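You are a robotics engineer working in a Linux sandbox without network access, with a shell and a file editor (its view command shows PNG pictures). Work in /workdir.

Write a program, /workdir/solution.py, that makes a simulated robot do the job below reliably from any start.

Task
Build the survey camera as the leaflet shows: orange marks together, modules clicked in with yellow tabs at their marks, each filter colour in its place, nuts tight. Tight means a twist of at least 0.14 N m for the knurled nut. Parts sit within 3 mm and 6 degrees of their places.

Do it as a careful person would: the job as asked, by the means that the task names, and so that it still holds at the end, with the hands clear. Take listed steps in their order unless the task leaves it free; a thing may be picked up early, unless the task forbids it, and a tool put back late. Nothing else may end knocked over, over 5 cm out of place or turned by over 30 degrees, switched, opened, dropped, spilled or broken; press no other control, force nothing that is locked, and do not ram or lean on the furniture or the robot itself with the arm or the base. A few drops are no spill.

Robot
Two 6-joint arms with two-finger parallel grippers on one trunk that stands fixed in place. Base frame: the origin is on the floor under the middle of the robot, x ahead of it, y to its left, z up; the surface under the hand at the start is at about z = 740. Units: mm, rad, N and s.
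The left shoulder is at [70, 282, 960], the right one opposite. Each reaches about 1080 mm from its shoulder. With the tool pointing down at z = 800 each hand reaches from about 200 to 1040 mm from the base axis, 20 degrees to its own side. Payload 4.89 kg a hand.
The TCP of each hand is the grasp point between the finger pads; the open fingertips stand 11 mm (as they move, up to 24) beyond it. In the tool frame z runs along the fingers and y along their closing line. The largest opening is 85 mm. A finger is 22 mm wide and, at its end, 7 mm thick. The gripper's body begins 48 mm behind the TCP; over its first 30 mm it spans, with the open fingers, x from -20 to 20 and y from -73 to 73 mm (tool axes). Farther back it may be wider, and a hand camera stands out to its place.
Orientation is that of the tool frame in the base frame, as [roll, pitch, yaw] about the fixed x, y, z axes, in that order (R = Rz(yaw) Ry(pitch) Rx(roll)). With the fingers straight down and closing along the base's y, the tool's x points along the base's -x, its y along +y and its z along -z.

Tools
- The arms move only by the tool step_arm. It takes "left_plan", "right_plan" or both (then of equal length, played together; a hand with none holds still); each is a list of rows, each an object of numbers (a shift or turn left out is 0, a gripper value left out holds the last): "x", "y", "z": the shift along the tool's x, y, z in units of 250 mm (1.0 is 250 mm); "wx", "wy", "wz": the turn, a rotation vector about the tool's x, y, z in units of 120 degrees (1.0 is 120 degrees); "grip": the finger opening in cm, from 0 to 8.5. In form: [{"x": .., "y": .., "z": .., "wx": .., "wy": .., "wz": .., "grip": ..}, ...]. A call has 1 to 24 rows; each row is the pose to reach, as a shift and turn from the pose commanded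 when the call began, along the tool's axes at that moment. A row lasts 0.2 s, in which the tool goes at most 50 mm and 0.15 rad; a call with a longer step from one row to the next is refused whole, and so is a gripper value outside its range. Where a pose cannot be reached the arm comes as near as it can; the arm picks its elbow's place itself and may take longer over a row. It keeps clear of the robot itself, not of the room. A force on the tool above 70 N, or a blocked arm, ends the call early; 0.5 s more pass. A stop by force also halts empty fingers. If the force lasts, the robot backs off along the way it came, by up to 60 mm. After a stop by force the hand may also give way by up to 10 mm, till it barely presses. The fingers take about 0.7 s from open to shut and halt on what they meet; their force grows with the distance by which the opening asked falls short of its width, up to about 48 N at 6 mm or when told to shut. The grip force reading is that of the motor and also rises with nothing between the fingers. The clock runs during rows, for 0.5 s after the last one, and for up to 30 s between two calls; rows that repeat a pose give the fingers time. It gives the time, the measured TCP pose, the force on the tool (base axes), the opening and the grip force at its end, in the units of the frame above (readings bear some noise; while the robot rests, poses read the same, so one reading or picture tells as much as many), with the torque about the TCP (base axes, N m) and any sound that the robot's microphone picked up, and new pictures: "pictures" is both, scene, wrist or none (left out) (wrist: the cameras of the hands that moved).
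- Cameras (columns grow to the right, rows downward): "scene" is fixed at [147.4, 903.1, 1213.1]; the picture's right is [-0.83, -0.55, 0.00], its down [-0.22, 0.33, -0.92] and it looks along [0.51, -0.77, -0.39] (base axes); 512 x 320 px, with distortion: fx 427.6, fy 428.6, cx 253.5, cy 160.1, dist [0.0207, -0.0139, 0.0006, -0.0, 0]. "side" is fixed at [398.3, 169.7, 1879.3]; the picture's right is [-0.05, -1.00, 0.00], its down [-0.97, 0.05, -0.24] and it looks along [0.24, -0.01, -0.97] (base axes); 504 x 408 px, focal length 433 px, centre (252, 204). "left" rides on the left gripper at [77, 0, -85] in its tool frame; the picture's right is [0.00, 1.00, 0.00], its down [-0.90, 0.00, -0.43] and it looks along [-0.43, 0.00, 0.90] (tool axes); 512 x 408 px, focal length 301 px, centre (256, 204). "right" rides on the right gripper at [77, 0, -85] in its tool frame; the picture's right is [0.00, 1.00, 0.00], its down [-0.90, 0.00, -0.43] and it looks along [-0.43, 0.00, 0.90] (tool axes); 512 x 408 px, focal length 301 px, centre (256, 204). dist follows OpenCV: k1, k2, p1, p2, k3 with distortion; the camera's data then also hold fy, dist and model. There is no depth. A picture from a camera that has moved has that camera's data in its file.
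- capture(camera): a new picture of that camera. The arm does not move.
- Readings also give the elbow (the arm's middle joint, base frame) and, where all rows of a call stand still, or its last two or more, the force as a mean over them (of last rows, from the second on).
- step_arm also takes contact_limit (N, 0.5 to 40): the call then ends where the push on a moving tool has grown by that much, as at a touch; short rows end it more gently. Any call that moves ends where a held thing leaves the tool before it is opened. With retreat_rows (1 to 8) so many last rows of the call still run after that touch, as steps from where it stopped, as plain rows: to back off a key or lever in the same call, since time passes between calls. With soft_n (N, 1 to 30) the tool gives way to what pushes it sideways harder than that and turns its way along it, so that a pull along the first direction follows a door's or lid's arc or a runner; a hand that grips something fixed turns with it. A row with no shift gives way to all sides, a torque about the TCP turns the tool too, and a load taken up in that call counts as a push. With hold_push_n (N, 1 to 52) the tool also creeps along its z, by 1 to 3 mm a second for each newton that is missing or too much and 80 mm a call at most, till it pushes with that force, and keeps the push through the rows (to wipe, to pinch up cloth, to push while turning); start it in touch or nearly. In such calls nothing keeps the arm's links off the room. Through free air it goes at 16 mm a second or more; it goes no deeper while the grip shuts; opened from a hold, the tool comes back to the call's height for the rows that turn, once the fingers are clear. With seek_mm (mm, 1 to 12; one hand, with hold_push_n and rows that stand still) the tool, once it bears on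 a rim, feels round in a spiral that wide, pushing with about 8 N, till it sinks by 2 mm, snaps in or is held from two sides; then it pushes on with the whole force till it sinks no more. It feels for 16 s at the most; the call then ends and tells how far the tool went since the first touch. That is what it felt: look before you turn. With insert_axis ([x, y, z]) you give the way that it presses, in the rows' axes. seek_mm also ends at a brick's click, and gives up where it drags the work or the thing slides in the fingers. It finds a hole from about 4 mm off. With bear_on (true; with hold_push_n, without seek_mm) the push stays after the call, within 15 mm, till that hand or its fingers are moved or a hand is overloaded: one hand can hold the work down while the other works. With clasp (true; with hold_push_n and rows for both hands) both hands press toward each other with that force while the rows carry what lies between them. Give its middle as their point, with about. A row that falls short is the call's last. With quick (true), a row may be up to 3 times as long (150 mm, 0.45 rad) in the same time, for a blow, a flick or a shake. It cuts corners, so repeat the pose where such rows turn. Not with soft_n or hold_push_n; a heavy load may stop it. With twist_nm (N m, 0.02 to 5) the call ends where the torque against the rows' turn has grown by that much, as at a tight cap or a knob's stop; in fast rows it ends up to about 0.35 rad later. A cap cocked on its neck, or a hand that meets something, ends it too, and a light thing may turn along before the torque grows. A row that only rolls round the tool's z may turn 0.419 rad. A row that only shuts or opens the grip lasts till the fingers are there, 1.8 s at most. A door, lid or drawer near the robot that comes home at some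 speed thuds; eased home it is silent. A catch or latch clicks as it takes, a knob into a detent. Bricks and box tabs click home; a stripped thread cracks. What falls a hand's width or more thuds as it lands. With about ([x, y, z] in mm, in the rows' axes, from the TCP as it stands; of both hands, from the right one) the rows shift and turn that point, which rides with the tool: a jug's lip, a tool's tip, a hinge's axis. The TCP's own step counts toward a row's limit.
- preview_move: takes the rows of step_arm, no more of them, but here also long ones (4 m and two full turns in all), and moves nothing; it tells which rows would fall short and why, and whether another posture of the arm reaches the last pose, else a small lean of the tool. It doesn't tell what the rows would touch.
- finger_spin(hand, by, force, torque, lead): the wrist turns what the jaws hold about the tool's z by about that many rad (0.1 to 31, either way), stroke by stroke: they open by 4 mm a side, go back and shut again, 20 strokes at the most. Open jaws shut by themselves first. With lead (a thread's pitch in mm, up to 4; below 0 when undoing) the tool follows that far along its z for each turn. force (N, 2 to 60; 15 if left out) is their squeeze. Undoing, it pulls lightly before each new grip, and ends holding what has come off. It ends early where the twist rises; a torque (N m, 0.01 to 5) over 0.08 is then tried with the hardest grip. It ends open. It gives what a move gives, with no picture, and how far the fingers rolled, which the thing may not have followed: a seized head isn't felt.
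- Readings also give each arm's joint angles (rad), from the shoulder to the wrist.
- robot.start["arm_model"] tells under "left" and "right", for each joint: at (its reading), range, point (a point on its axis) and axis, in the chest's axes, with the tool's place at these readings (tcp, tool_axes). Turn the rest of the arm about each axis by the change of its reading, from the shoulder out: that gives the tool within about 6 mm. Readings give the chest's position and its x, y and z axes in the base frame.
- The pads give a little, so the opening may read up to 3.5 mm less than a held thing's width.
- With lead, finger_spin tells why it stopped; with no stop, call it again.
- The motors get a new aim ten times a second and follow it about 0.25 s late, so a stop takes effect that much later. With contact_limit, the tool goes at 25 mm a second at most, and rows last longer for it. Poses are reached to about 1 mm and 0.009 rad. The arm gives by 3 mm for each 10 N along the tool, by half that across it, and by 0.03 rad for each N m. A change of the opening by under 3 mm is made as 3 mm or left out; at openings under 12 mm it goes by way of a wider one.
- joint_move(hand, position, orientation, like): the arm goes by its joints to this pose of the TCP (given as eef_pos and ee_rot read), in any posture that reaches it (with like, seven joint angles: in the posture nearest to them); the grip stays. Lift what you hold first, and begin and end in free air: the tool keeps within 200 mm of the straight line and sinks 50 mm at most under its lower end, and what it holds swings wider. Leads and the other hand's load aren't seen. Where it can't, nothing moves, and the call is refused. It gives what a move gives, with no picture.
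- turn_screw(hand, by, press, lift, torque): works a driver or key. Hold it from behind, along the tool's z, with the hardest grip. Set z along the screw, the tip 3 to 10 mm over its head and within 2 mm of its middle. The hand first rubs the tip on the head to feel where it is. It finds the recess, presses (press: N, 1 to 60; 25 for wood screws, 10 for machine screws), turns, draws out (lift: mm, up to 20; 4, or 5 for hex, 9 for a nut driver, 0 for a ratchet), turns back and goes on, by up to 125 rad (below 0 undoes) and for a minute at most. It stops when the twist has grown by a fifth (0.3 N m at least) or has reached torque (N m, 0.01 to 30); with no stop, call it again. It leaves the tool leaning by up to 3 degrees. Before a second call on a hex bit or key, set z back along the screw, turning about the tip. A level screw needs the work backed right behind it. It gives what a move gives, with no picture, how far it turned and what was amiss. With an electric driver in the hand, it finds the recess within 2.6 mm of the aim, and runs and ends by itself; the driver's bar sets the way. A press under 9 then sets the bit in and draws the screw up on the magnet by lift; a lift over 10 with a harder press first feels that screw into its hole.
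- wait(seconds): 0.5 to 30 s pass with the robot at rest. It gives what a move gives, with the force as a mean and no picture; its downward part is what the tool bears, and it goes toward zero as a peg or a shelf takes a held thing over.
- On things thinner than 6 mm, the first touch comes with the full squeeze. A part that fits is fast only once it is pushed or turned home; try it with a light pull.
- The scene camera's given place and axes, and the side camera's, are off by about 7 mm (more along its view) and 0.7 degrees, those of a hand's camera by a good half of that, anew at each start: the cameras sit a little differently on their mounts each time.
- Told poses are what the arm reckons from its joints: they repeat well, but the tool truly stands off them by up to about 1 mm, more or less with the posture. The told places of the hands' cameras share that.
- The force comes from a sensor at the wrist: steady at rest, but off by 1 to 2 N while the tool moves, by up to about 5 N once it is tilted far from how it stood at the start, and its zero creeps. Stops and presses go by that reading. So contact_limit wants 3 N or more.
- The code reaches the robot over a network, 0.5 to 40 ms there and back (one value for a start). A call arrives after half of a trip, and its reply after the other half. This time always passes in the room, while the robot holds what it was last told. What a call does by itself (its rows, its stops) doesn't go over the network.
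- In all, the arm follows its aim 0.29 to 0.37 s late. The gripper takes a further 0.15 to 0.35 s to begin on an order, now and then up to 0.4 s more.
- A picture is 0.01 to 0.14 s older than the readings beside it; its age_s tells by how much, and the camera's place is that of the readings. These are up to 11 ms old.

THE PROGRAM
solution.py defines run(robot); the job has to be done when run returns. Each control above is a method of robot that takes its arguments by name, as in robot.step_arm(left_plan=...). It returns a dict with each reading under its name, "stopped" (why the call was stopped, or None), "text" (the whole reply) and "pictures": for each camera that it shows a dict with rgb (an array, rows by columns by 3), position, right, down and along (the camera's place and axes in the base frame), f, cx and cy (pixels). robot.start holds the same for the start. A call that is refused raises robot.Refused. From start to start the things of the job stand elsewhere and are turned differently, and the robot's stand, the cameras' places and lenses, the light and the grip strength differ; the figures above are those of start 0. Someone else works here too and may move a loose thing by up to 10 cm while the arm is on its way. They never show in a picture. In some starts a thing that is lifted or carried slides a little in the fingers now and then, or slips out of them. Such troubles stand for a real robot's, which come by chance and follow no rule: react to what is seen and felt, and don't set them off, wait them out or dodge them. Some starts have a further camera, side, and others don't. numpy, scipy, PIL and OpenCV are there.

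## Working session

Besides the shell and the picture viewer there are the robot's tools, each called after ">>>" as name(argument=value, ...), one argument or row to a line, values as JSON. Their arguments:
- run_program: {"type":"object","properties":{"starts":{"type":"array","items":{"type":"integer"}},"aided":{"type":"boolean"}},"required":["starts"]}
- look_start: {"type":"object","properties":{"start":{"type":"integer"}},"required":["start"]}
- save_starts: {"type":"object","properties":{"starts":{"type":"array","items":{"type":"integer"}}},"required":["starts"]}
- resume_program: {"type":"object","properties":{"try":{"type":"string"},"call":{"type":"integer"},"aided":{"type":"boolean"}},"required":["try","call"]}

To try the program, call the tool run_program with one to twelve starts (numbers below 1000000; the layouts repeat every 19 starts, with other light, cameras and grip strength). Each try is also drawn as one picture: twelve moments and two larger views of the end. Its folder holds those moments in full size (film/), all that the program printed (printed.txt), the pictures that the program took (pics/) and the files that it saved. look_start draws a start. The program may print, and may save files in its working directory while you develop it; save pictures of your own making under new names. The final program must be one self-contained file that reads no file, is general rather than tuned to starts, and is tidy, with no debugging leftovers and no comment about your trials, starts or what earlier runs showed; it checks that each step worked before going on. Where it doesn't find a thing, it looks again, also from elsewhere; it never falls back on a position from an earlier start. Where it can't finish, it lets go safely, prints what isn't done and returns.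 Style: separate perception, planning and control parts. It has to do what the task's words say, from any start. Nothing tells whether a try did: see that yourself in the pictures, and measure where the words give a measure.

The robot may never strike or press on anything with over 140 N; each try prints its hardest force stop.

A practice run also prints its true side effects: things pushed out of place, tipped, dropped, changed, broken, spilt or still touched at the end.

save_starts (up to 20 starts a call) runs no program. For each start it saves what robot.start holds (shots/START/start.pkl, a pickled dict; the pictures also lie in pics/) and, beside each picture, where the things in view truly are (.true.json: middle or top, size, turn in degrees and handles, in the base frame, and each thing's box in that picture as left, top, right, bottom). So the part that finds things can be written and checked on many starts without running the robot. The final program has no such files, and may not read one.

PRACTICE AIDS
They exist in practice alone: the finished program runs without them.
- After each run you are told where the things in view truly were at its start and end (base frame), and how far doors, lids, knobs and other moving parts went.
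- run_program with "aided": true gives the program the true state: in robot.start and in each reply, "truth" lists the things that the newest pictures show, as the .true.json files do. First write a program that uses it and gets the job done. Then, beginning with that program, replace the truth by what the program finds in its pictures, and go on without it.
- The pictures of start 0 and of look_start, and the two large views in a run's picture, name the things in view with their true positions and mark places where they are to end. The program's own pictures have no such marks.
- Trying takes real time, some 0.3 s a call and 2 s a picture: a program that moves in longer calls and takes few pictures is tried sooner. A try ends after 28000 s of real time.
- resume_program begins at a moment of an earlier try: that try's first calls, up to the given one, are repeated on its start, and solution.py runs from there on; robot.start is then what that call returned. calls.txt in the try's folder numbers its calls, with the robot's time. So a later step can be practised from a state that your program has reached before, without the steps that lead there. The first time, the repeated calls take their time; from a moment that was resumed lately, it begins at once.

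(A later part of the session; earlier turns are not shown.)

```bash
cd /workdir; ls; wc -l src/*.py; ls dev; ls -d runs/* tries/* 2>/dev/null | tail -20
```

```text
__pycache__
dev
pics
runs
shots
solution.py
src
start0
v
   112 src/a_geometry.py
   457 src/b_models.py
   208 src/c_fit.py
   270 src/c_kfind.py
   163 src/c_lstray.py
   267 src/c_scene.py
   449 src/d_plan.py
   175 src/f_control.py
   413 src/g_job.py
  2514 total
an.py
base.py
board.npy
c1.py
cal.py
calL.npy
calR.npy
calls.py
cc.py
chas.npy
cover.npy
crop.py
dbg.py
drop.py
ed.py
g1.py
g2.py
g3.py
g4.py
geo.py
gz.py
h1.py
hs.py
ld.py
lib.py
m0.pkl
m1.py
m2.py
m3.py
mech.py
mk.sh
mkscenes.py
mont.py
mounts.pkl
n1.py
nat.py
nutv.py
pal.py
pl.py
proto.py
r1.py
rec.py
rest.py
s1.py
s2.py
scenes.pkl
sh.py
slides.py
stack.py
stops.py
t1.py
t10.py
t11.py
t12.py
t13.py
t14.py
t15.py
t16.py
t17.py
t18.py
t19.py
t2.py
t3.py
t4.py
t5.py
t6.py
t7.py
t8.py
t9.py
tp.py
tr.sh
tru.py
tune.py
runs/017_start47
runs/017_start48
runs/017_start49
runs/017_start50
runs/017_start51
runs/017_start52
runs/017_start53
runs/017_start54
runs/018_start0
runs/019_start0
runs/020_start55
runs/020_start56
runs/020_start57
runs/020_start58
runs/020_start59
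runs/020_start60
runs/020_start61
runs/020_start62
runs/020_start63
runs/020_start64
```

```bash
cd /workdir; cat src/a_geometry.py src/b_models.py
```

```text
"""Builds the survey camera: board, six modules, six filter cups, cover, four nuts.

Lengths are in mm, angles in rad and forces in N. Poses are 4 x 4 matrices. A part's own frame
has its origin in the middle of its underside and z up; on chassis, board and cover, x runs
along the length and the orange mark lies at negative x and y.
"""
import collections
import contextlib
import functools
import itertools
from dataclasses import dataclass, replace

import cv2
import numpy as np
from scipy import ndimage
from scipy.spatial.distance import cdist
from scipy.spatial.transform import Rotation

# ======================================================================================
# Geometry
# ======================================================================================

UP = np.array([0.0, 0.0, 1.0])


def wrap(angle):
    return (angle + np.pi) % (2 * np.pi) - np.pi


def direction(angle):
    return np.array([np.cos(angle), np.sin(angle)])


def make_pose(position=(0, 0, 0), rotation=None):
    pose = np.eye(4)
    pose[:3, 3] = position
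    if rotation is not None:
        pose[:3, :3] = rotation
    return pose


def turn(rotvec):
    return cv2.Rodrigues(np.array(rotvec, float))[0]


def flat_pose(x, y, z=0.0, yaw=0.0):
    return make_pose((x, y, z), turn(UP * yaw))


def shifted(pose, shift):
    return make_pose(pose[:3, 3] + shift, pose[:3, :3])


def raised(pose, height):
    return shifted(pose, UP * height)


def inverse(pose):
    return make_pose(-pose[:3, :3].T @ pose[:3, 3], pose[:3, :3].T)


def apply(pose, points):
    return np.asarray(points, float) @ pose[:3, :3].T + pose[:3, 3]


def yaw_of(pose):
    return float(np.arctan2(pose[1, 0], pose[0, 0]))


def yaw_between(a, b):
    return wrap(yaw_of(b) - yaw_of(a))


def lean_of(pose):
    """The angle between a part's z and the vertical."""
    return float(np.arccos(np.clip(pose[2, 2], -1, 1)))


def rotvec_between(a, b):
    """The turn from pose a to pose b, in the axes of a."""
    return Rotation.from_matrix(a[:3, :3].T @ b[:3, :3]).as_rotvec()


def apart(a, b):
    """The level distance between two poses."""
    return float(np.linalg.norm(a[:2, 3] - b[:2, 3]))


def tool_pose(position, heading, tilt=0.0):
    """Fingers down, the camera looking toward heading; a tilt swings the tips that way too."""
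    return make_pose(position, turn(UP * heading) @ turn((0, -tilt, 0)) @ np.diag([-1.0, 1.0, -1.0]))


def heading_of(tool):
    return float(np.arctan2(-tool[0, 1], tool[1, 1]))


def slant_of(tool):
    """The angle by which the fingers point otherwise than straight down."""
    return np.pi - lean_of(tool)


def tip_reach(gap):
    """How far the fingertips stand beyond the TCP at this opening."""
    return np.sqrt(57.0 ** 2 - (gap / 2 - 5.5) ** 2) - 32.6


def finger_sections(gap):
    """A finger from its tip to the gripper's body: half width, inner and outer y, and z."""
    inner, tip = gap / 2, tip_reach(gap)
    return [(11, inner, inner + 7.5, tip), (11, inner, inner + 7.5, tip - 18), (11.5, inner, inner + 15, tip - 19),
            (13.5, inner, inner + 18, tip - 37), (19.5, inner, inner + 34, tip - 43), (19.5, 0, 73, -63)]

# ======================================================================================
# The kit: dimensions, the leaflet's plan, and the edges by which each part is recognised
# ======================================================================================

BENCH_Z = 740.0
TRAY_FLOOR = 8.0
TRAY_RIM = 16.0
SOCKETS = [(x, y) for y in (25.0, -25.0) for x in (-46.0, 0.0, 46.0)]
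FILTER_ORDER = ['green', 'red', 'white', 'blue', 'yellow', 'purple']  # as SOCKETS
STUDS = [(-71.0, -41.0), (71.0, 41.0), (-71.0, 41.0), (71.0, -41.0)]
STUD_TOP = 46.0
TAB_ANGLE = np.radians(200)
BOARD_SEAT = 8.0       # heights over the chassis' underside
MODULE_SEAT = 10.0
CUP_SEAT = 14.0
COVER_SEAT = 12.0
NUT_SEAT = 37.0
THREAD_PITCH = 0.8
THREAD_TURN = 37.5     # from the thread's start down to the cover

# Hues, as the logarithms of red over green and of blue over green.
BENCH_HUE = (-0.30, 0.20)
TRAY_HUE = (0.62, -0.08)
FILTER_HUES = {'green': (-0.66, -0.47), 'red': (0.92, -0.05), 'white': (0.0, 0.0),
               'blue': (-0.37, 0.54), 'yellow': (0.19, -1.15), 'purple': (0.35, 0.58)}
# Every paint in the scene: its hue, its brightness and how far that varies, and the share of it
# that mirrors its surroundings.
PAINTS = {'bench': (BENCH_HUE, -0.05, 0.25, 0.0), 'tray': (TRAY_HUE, 0.25, 0.3, 0.05),
          'tray rim': ((0.7, -0.05), -0.05, 0.45, 0.2),
          'dark': ((-0.04, 0.07), -1.0, 0.45, 0.45), 'board': ((-0.22, 0.42), -0.3, 0.25, 0.2),
          'shaded white': ((-0.05, 0.05), -0.15, 0.4, 0.55),
          **{name: (hue, 0.45 if name == 'white' else -0.3, 0.3, 0.15) for name, hue in FILTER_HUES.items()}}

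# How the colour changes on crossing an edge outward, as weights of red, green and blue.
ANY = (0.0, 0.0, 0.0)
BRIGHTER = (0.58, 0.58, 0.58)
DARKER = (-0.58, -0.58, -0.58)
BLUER = (0.0, 0.3, 0.95)
REDDER = (0.97, 0.2, 0.0)
LESS_RED = (-0.55, 0.35, 0.75)
LESS_WHITE = (0.0, -0.7, -0.7)
LESS_YELLOW = (-0.3, -0.8, 0.5)


def circle(x, y, radius, count=24, hole=False):
    """An outline: level points with their outward normals."""
    normals = direction(np.arange(count) * 2 * np.pi / count).T
    return np.array([x, y]) + radius * normals, -normals if hole else normals


def rectangle(length, width, corner=0.0, spacing=6.0, corner_count=0, x=0.0, hole=False):
    points, normals = [], []
    for side in range(4):
        out, half = (length / 2, width / 2) if side % 2 == 0 else (width / 2, length / 2)
        count = max(1, round(2 * (half - corner) / spacing))
        along = ((np.arange(count) + 0.5) / count * 2 - 1) * (half - corner)
        arc = direction((np.arange(corner_count) + 0.5) / max(corner_count, 1) * np.pi / 2).T
        spin = turn(UP * side * np.pi / 2)[:2, :2].T
        points += [np.c_[np.full(count, out), along] @ spin,
                   ([out - corner, half - corner] + corner * arc) @ spin]
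        normals += [np.tile([1.0, 0.0], (count, 1)) @ spin, arc @ spin]
    return np.vstack(points) + [x, 0], np.vstack(normals) * (-1 if hole else 1)


def rim(outline, low, high, eye, colour, only=None):
    """Edge samples (point, tangent, normal, colour) of an upright wall seen from eye: its foot
    where it faces the eye, else its top. only keeps the 'near' or the 'far' ones."""
    points, normals = outline
    near = np.sum((eye[:2] - points) * normals, axis=1) > 0
    zero = np.zeros(len(points))
    rows = np.c_[points, np.where(near, low, high), -normals[:, 1], normals[:, 0], zero,
                 normals, zero, np.tile(colour, (len(points), 1))]
    return rows if only is None else rows[near == (only == 'near')]


def flanks(x, y, radius, low, high, eye, colour, count=5):
    """Edge samples of the two straight sides of an upright cylinder."""
    offset = eye[:2] - (x, y)
    distance = np.linalg.norm(offset)
    if distance < 0.2 * abs(eye[2]) + radius:
        return np.empty((0, 12))
    bearing, spread = np.arctan2(offset[1], offset[0]), np.arccos(radius / distance)
    normals = direction(bearing + np.array([-spread, spread])).T
    return np.array([[*((x, y) + radius * n), z, *UP, *n, 0, *colour]
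                     for n in normals for z in np.linspace(low, high, count)])


def clear_of(rows, cylinders, eye, either_side=False):
    """The samples that no upright cylinder (x, y, radius, low, high) hides or, with
    either_side, stands behind."""
    if len(cylinders) == 0 or len(rows) == 0:
        return rows
    cylinders = np.asarray(cylinders, float)
    ray = eye - rows[:, :3]
    slope = (ray[:, :2] / ray[:, 2:])[:, None]
    offset = rows[:, None, :2] - cylinders[:, :2]
    low, high = cylinders[:, 3] - rows[:, 2:3], cylinders[:, 4] - rows[:, 2:3]
    if not either_side:
        low = np.maximum(low, 0.0)
    rise = -np.sum(offset * slope, axis=2) / (np.sum(slope ** 2, axis=2) + 1e-9)
    rise = np.minimum(np.maximum(rise, low), high)
    hit = (np.linalg.norm(offset + rise[..., None] * slope, axis=2) < cylinders[:, 2]) & (high > low)
    return rows[~hit.any(axis=1)]


POSTS = [(x, y, r, 0, top) for x, y in STUDS for r, top in ((5.0, 35.0), (3.2, STUD_TOP + 0.5))]
CONNECTOR = [(x, 0, 5.0, 2, 13.4) for x in np.linspace(-20, 20, 9)]
HANDLE = [(x, 0, 9.0, 25, 37.5) for x in np.linspace(-19, 19, 7)]
LENS_BLOCK = [(0, y, 7.3, 8, 20) for y in (-4, 0, 4)]


def chassis_rim_edges(eye):
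    rows = [rim(rectangle(166, 106, 10, 5, 3), 11.7, 11.7, eye, DARKER),
            rim(rectangle(160.2, 100.2, 15, 6, hole=True), 11.7, 11.7, eye, DARKER, 'near')]
    return np.vstack([clear_of(np.vstack(rows), POSTS, eye)]
                     + [flanks(x, y, 4.5, 14, 30, eye, ANY) for x, y in STUDS])


def chassis_edges(eye):
    ribs = [rim(rectangle(4.2, 79.5, spacing=8, x=x), 6.8, 6.8, eye, DARKER, 'near') for x in (-52, 0, 52)]
    return np.vstack([chassis_rim_edges(eye), clear_of(np.vstack(ribs), POSTS, eye)])


def board_edges(eye):
    rows = [rim(rectangle(128, 86, 4, 5), 0.3, 2, eye, REDDER)]
    for x, y in SOCKETS:
        rows += [rim(circle(x, y, 16.0), 2, 5.7, eye, BLUER),
                 rim(circle(x, y, 13.3, hole=True), 2, 5.7, eye, BLUER)]
    return np.vstack([clear_of(np.vstack(rows), CONNECTOR, eye),
                      rim(rectangle(47.8, 7.9, spacing=3), 13.5, 13.5, eye, DARKER)])


def module_edges(eye):
    tab = apply(flat_pose(0, 0, 0, TAB_ANGLE), (13.0, 0, 0))
    base = rim(circle(0, 0, 12.6, 36), 0.3, 7.7, eye, BRIGHTER)
    block = rim(rectangle(13.1, 20.8, 6.5, 2.5, 4), 19.4, 19.4, eye, ANY, 'far')
    points, normals = rectangle(2.0, 6.4, spacing=1.6, x=12.8)
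    spin = turn(UP * TAB_ANGLE)[:2, :2].T
    marker = rim((points @ spin, normals @ spin), 5.9, 8.3, eye, LESS_YELLOW)
    return np.vstack([clear_of(base, LENS_BLOCK + [(tab[0], tab[1], 3.4, 5, 8.5)], eye, True),
                      clear_of(block, [(0, 0, 13.2, 0, 8.2)], eye, True),
                      clear_of(marker, LENS_BLOCK + [(0, 0, 11.5, 0, 8)], eye)])


def cup_edges(eye):
    body = np.vstack([rim(circle(0, 0, 15.8, 32), 0.3, 18.3, eye, ANY),
                      rim(circle(0, 0, 15.8, 32), 18.3, 18.3, eye, DARKER, 'near')])
    return np.vstack([clear_of(body, [(0, 0, 12.8, 19, 24)], eye),
                      rim(circle(0, 0, 8.35), 24.5, 24.5, eye, BRIGHTER),
                      flanks(0, 0, 15.7, 4, 15, eye, ANY, 3)])


def cover_edges(eye):
    rows = [rim(rectangle(166.2, 106.2, 10.2, 6, 2), 25, 25, eye, LESS_WHITE)]
    rows += [rim(circle(x, y, 13.0, hole=True), 25, 25, eye, LESS_WHITE) for x, y in SOCKETS]
    rows += [rim(circle(x, y, 2.8, 8, hole=True), 25, 25, eye, LESS_WHITE) for x, y in STUDS]
    return clear_of(np.vstack(rows), HANDLE, eye)


def nut_edges(eye):
    return np.vstack([rim(circle(0, 0, 8.7, 28), 3.4, 10.9, eye, BRIGHTER),
                      rim(circle(0, 0, 2.75, 8), 11.7, 11.7, eye, BRIGHTER)])


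def wall_edges(length):
    """The outer face of a tray's wall, which runs along y and looks toward x."""
    along = np.arange(12 - length / 2, length / 2 - 12, 8.0)
    outline = np.c_[0 * along, along], np.tile([1.0, 0.0], (len(along), 1))
    return lambda eye: rim(outline, 0, TRAY_RIM, eye, LESS_RED)


def lifted(edges, height):
    """The edges of a part that lies this much above the frame's origin."""
    return lambda eye: edges(eye - UP * height) + height * np.eye(12)[2]


@dataclass(frozen=True)
class Block:
    """An upright solid with round corners or, with no paint, a hollow in the blocks before it."""
    length: float
    width: float
    corner: float
    low: float
    high: float
    paint: str
    x: float = 0.0
    y: float = 0.0

    def contains(self, x, y, z, margin=0.0):
        beyond = np.hypot(np.maximum(abs(x - self.x) - self.length / 2 + self.corner, 0),
                          np.maximum(abs(y - self.y) - self.width / 2 + self.corner, 0))
        return (beyond <= self.corner - margin) & (z > self.low + margin) & (z < self.high - margin)

    def outline(self):
        return rectangle(self.length, self.width, self.corner, 2.5, round(0.6 * self.corner))

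    def contour(self, eye):
        """Edge samples where the faces that the eye sees meet those that it doesn't."""
        points, normals = self.outline
        facing, rows = np.sum((eye[:2] - points) * normals, axis=1), []
        for z, up in ((self.low, -1), (self.high, 1)):
            edge = rim(self.outline, z, z, eye, ANY) + up * np.eye(12)[8]
            rows.append(edge[(facing > 0) != (up * (eye[2] - z) > 0)])
        for k in np.flatnonzero(facing * np.roll(facing, 1) < 0):
            k -= abs(facing[k - 1]) < abs(facing[k])
            rows += [[*points[k], z, *UP, *normals[k], 0, *ANY] for z in np.arange(self.low + 1, self.high, 2.0)]
        return np.vstack(rows)


def pegs(places, radius, low, high, paint):
    return [Block(2 * radius, 2 * radius, radius, low, high, paint, x, y) for x, y in places]


def silhouette(blocks, markings):
    """The edges of a stack of blocks as seen from any side. A marking on its top (up is 1) or
    its underside (-1) is given as outline, z, up, colour and which side of it shows."""
    def edges(eye):
        sight = eye / np.linalg.norm(eye)
        rows = np.vstack([block.contour(eye) for block in blocks])
        probes = rows[:, None, :3] + np.linspace(-24, 24, 25)[:, None] * sight
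        covered = np.any([block.contains(*probes.T, 0.2) for block in blocks], axis=(0, 1))
        return np.vstack([rows[~covered]] + [rim(outline, z, z, eye, colour, only)
                                             for outline, z, up, colour, only in markings if up * sight[2] > 0.25])
    return edges


MIDDLE = [(0, 0)]
TAB = [13 * direction(TAB_ANGLE + angle) for angle in (-0.15, 0, 0.15)]
MODULE_STACK = (pegs(MIDDLE, 12.3, 0, 7.8, 'dark') + pegs(MIDDLE, 11.2, 7, 10.5, 'dark')
                + [Block(13.1, 20.3, 6.5, 8, 19.4, 'dark')])
CUP_STACK = pegs(MIDDLE, 15.7, 0.2, 18.1, 'own') + pegs(MIDDLE, 12.5, 17, 23.5, 'own')
NUT_STACK = pegs(MIDDLE, 8.7, 3.7, 11, 'dark') + pegs(MIDDLE, 6.5, 0.2, 4, 'dark')
SILHOUETTES = {
    'module': silhouette(MODULE_STACK, [(rectangle(11.5, 6.5, spacing=2), 0, -1, LESS_YELLOW, None)]),
    'filter cup': silhouette(CUP_STACK, [(circle(0, 0, 8.3), 24.8, 1, ANY, None),
                                         (circle(0, 0, 14.1), 0, -1, BRIGHTER, None)]),
    'nut': silhouette(NUT_STACK, [(circle(0, 0, 2.8, 10), 11.7, 1, BRIGHTER, None),
                                  (circle(0, 0, 3.0, 10), 0, -1, BRIGHTER, None),
                                  (circle(0, 0, 6.5, 16), 0, -1, DARKER, 'near')]),
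}
BLOCKS = {
    'chassis': [Block(166, 106, 10, 0, 12, 'white'), Block(160, 100, 7, 4, 12, None)]
    + pegs(STUDS, 4.5, 4, 34, 'shaded white') + pegs(STUDS, 2.5, 34, STUD_TOP, 'white'),
    'board': [Block(128, 86, 4, 0, 2, 'board'), Block(48, 8, 0, 2, 13.5, 'white')]
    + pegs(SOCKETS, 16, 2, 6, 'dark') + pegs(SOCKETS, 13.3, 2, 6, None),
    'cover': [Block(166, 106, 10, 0, 25, 'white'), Block(50, 14.5, 2, 25, 37, 'white')]
    + pegs(SOCKETS, 13, 0, 25, None),
    'module': MODULE_STACK + pegs(TAB, 1.5, 5, 8, 'yellow') + [Block(12, 6, 0, 0, 1, 'yellow')],
    'filter cup': CUP_STACK + pegs(MIDDLE, 14, 0, 17, None) + pegs(MIDDLE, 8.4, 17, 24, 'dark'),
    'nut': NUT_STACK + pegs(MIDDLE, 7.5, 10, 12, 'dark'),
}


def sphere_points(count):
    """Directions spread evenly all round."""
    z = np.linspace(-1, 1, 2 * count + 1)[1::2]
    return np.c_[direction(2.39996 * np.arange(count)).T * np.sqrt(1 - z ** 2)[:, None], z]


SIGHT_LINES = sphere_points(400)
SKIN_SAMPLES = 2000


@dataclass
class Skin:
    """A part's surface as faces of 1 mm cubes, in no order. A normal's length is the true area
    of its face. exposed tells, for each of the SIGHT_LINES, which of the first faces show."""
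    points: np.ndarray
    normals: np.ndarray
    paints: np.ndarray
    exposed: np.ndarray


@functools.lru_cache(maxsize=None)
def skin_of(name, colour):
    low, shape = np.array([-87, -57, -4]) + 0.5, (174, 114, 54)
    x, y, z = np.meshgrid(*map(np.add, map(np.arange, shape), low), indexing='ij', sparse=True)
    solid, numbers = np.full(shape, -1), {paint: number for number, paint in enumerate(PAINTS)}
    for block in BLOCKS[name]:
        solid[block.contains(x, y, z)] = numbers.get(colour if block.paint == 'own' else block.paint, -1)
    faces = np.vstack([np.c_[cells, np.tile(step, (len(cells), 1))]
                       for step in np.r_[np.eye(3, dtype=int), -np.eye(3, dtype=int)]
                       for cells in [np.argwhere((solid >= 0) & (np.roll(solid, -step, (0, 1, 2)) < 0))]])
    cells, steps = np.hsplit(np.random.default_rng(0).permutation(faces), 2)
    paints, middles = solid[tuple(cells.T)], cells + steps / 2
    paints[(paints == numbers['white']) & (steps[:, 2] == 0)] = numbers['shaded white']
    slopes = np.gradient(ndimage.gaussian_filter(np.float32(solid < 0), 1.0))
    normals = np.column_stack([ndimage.map_coordinates(slope, middles.T, order=1) for slope in slopes]) + 0.01 * steps
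    exposed = np.ones((len(SIGHT_LINES), min(len(cells), SKIN_SAMPLES)), bool)
    for distance in (3, 5, 7, 10, 14, 19, 25):
        ahead = np.round((cells + 1.5 * steps)[:SKIN_SAMPLES] + distance * SIGHT_LINES[:, None]).astype(int)
        exposed &= solid[tuple(np.moveaxis(np.clip(ahead, 0, np.subtract(shape, 1)), -1, 0))] < 0
    return Skin(low + middles, normals / np.abs(normals).sum(axis=1, keepdims=True), paints, exposed)


def discs(points, radius, top):
    return [(x, y, radius, top) for x, y in points]


def slab(length, width, top, radius=8.0):
    """Discs that fill a rectangle."""
    xs, ys = (np.linspace(radius - size / 2, size / 2 - radius, int(size / radius)) for size in (length, width))
    return discs(itertools.product(xs, ys), radius, top)


@dataclass(frozen=True)
class Grip:
    """Where the fingers take a part: x, y and the height of their tips in its frame, the width
    there, and the tool's heading in that frame (None where the part is round). drawback counts
    against the grip. A makeshift one serves only to fetch the part out of a tight place, for
    which the fingers may stand aside of its middle. One whose tips go beyond its point is for
    a fallen part, and takes it from any side."""
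    x: float
    y: float
    tips: float
    width: float
    heading: float = None
    drawback: float = 0.0
    makeshift: bool = False
    aside: float = 0.0
    beyond: float = 0.0


@dataclass(frozen=True, eq=False)
class Kind:
    """A kind of part. face is the height of most of its edges; body, what it takes up, as discs
    (x, y, radius, top); mark, the places of its orange mark; entry, the height over its seat at
    which it begins to mate; guide, the edges by which the next part is aimed at it; waist, the
    height at which the fingertips of two hands meet when one hands it to the other."""
    name: str
    edges: object
    height: float
    face: float
    body: list
    grips: list
    entry: float = 0.0
    mark: list = None
    guide: object = None
    waist: float = None

    @property
    def round(self):
        return len(self.body) == 1 and self.grips[0].heading is None

    @property
    def radius(self):
        return max(np.hypot(x, y) + radius for x, y, radius, _ in self.body)


END_WALLS = [Grip(x, y, 6.5, 3.0, np.pi / 2) for x in (-81.5, 81.5) for y in (-12, 12)]
SIDE_WALLS = [Grip(x, y, 6.5, 3.0, 0.0) for x in (-26, 26) for y in (-51.5, 51.5)]
CHASSIS = Kind('chassis', chassis_edges, STUD_TOP, 11.7,
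               slab(166, 106, 12) + discs(STUDS, 4.5, 34) + discs(STUDS, 2.5, STUD_TOP),
               END_WALLS + SIDE_WALLS, mark=[(-23, -46, 4), (-23, -48, 4), (-23, -53, 7), (-23, -51.5, 12)])
BOARD = Kind('board', board_edges, 13.5, 3.0, slab(128, 86, 5.7) + discs([c[:2] for c in CONNECTOR], 4, 13.5),
             [Grip(0, 0, 7.0, 8.0, 0.0), Grip(0, 0, 7.0, 48.0, np.pi / 2, 20)], 10.0, [(-23, -39, 2), (-23, -40, 2)])
COVER = Kind('cover', cover_edges, 37.0, 25.0, slab(166, 106, 25) + discs([c[:2] for c in HANDLE], 7, 37),
             [Grip(0, 0, 27.5, 14.5, 0.0), Grip(0, 0, 27.5, 50.0, np.pi / 2, 20)], 13.0, [(-23, -46, 25), (-23, -48, 25)])
MODULE = Kind('module', module_edges, 20.0, 9.0, [(0, 0, 13.0, 20)],
              [Grip(0, 0, 10.8, 14.0, np.pi / 2), Grip(0, 0, 4.0, 25.5, None, 30, True, beyond=4.0)]
              + [Grip(0, 0, 2.0, 25.5, None, 10, True, x) for x in (-4, 4)], 4.0)
CUP = Kind('filter cup', cup_edges, 24.0, 12.0, [(0, 0, 16.0, 24)],
           [Grip(0, 0, 10.0, 31.5), Grip(0, 0, 19.0, 25.0, None, 30, True),
            Grip(0, 0, 11.0, 31.5, None, 30, True, beyond=5.0)], 5.0, waist=9.0)
NUT = Kind('nut', nut_edges, 12.0, 7.0, [(0, 0, 8.8, 12)],
           [Grip(0, 0, 3.0, 17.2), Grip(0, 0, 9.1, 17.2, None, 90, True), Grip(0, 0, 7.0, 17.2, None, 30, True, beyond=3.0)]
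           + [Grip(0, 0, 3.0, 17.2, None, 10, True, x) for x in (-5, 5)], 9.0, waist=7.6)


@dataclass(eq=False)
class Part:
    """A part as it was seen. score tells how well its edges fitted, and mark how plainly the
    mark showed that tells its way round. A stray one lies where, or as, it can't be fitted from."""
    kind: Kind
    pose: np.ndarray
    score: float = 1.0
    mark: float = 1.0
    colour: str = ''
    stray: bool = False

    @property
    def name(self):
        return f'{self.colour} {self.kind.name}'.strip()

    @property
    def place(self):
        return self.pose[:2, 3]

    @property
    def skin(self):
        return skin_of(self.kind.name, self.colour)

    def discs(self):
        """What the part takes up in the room, as discs (x, y, radius, top)."""
        if self.stray:
            points = apply(self.pose, self.skin.points[:600])
            return np.c_[points[:, :2], np.full(len(points), 2.0), points[:, 2]]
        body = np.array(self.kind.body, float)
        tops = apply(self.pose, body[:, [0, 1, 3]])
        return np.c_[tops[:, :2], body[:, 2], tops[:, 2]]

    def overlaps(self, other):
        """Whether the two parts take up the same ground."""
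        mine, theirs = self.discs(), other.discs()
        return bool(np.any(cdist(mine[:, :2], theirs[:, :2]) < mine[:, 2:3] + theirs[:, 2] - 4))


@dataclass(frozen=True)
class Step:
    """One part of the leaflet, with its seat in the frame of the chassis."""
    kind: Kind
    x: float
    y: float
    z: float
    colour: str = ''

    @property
    def name(self):
        return f'{self.colour} {self.kind.name} at ({self.x:.0f}, {self.y:.0f})'.strip()

    def seat(self, chassis):
        return chassis @ flat_pose(self.x, self.y, self.z)


LEAFLET = ([Step(BOARD, 0, 0, BOARD_SEAT)]
           + [Step(MODULE, x, y, MODULE_SEAT) for x, y in SOCKETS]
           + [Step(CUP, x, y, CUP_SEAT, colour) for (x, y), colour in zip(SOCKETS, FILTER_ORDER)]
           + [Step(COVER, 0, 0, COVER_SEAT)]
           + [Step(NUT, x, y, NUT_SEAT) for x, y in STUDS])


def assembly_kind(done):
    """The chassis as it looks, and as it can be gripped, with these steps done."""
    body = CHASSIS.body + [(step.x + x, step.y + y, radius, step.z + top)
                           for step in done for x, y, radius, top in step.kind.body]
    fitted = [(step.x, step.y, step.kind.radius + 0.5, 0, step.z + step.kind.height)
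              for step in done if step.kind.mark is None]
    kinds = {step.kind for step in done}
    if COVER in kinds:
        return replace(CHASSIS, body=body, face=COVER_SEAT + COVER.face,
                       edges=lambda eye: clear_of(lifted(cover_edges, COVER_SEAT)(eye), fitted, eye),
                       grips=[replace(grip, tips=grip.tips + COVER_SEAT) for grip in COVER.grips],
                       mark=[(x, y, z + COVER_SEAT) for x, y, z in COVER.mark])
    if BOARD not in kinds:
        return CHASSIS

    def frame(eye):
        return clear_of(chassis_rim_edges(eye), fitted, eye)

    def board(eye):
        return clear_of(lifted(board_edges, BOARD_SEAT)(eye), POSTS + fitted, eye)

    filled = sum(step.kind is CUP for step in done) == len(SOCKETS)
    return replace(CHASSIS, body=body, grips=END_WALLS, edges=lambda eye: np.vstack([frame(eye), board(eye)]),
                   guide=frame if filled else board, mark=CHASSIS.mark + [(x, y, z + BOARD_SEAT) for x, y, z in BOARD.mark])
```

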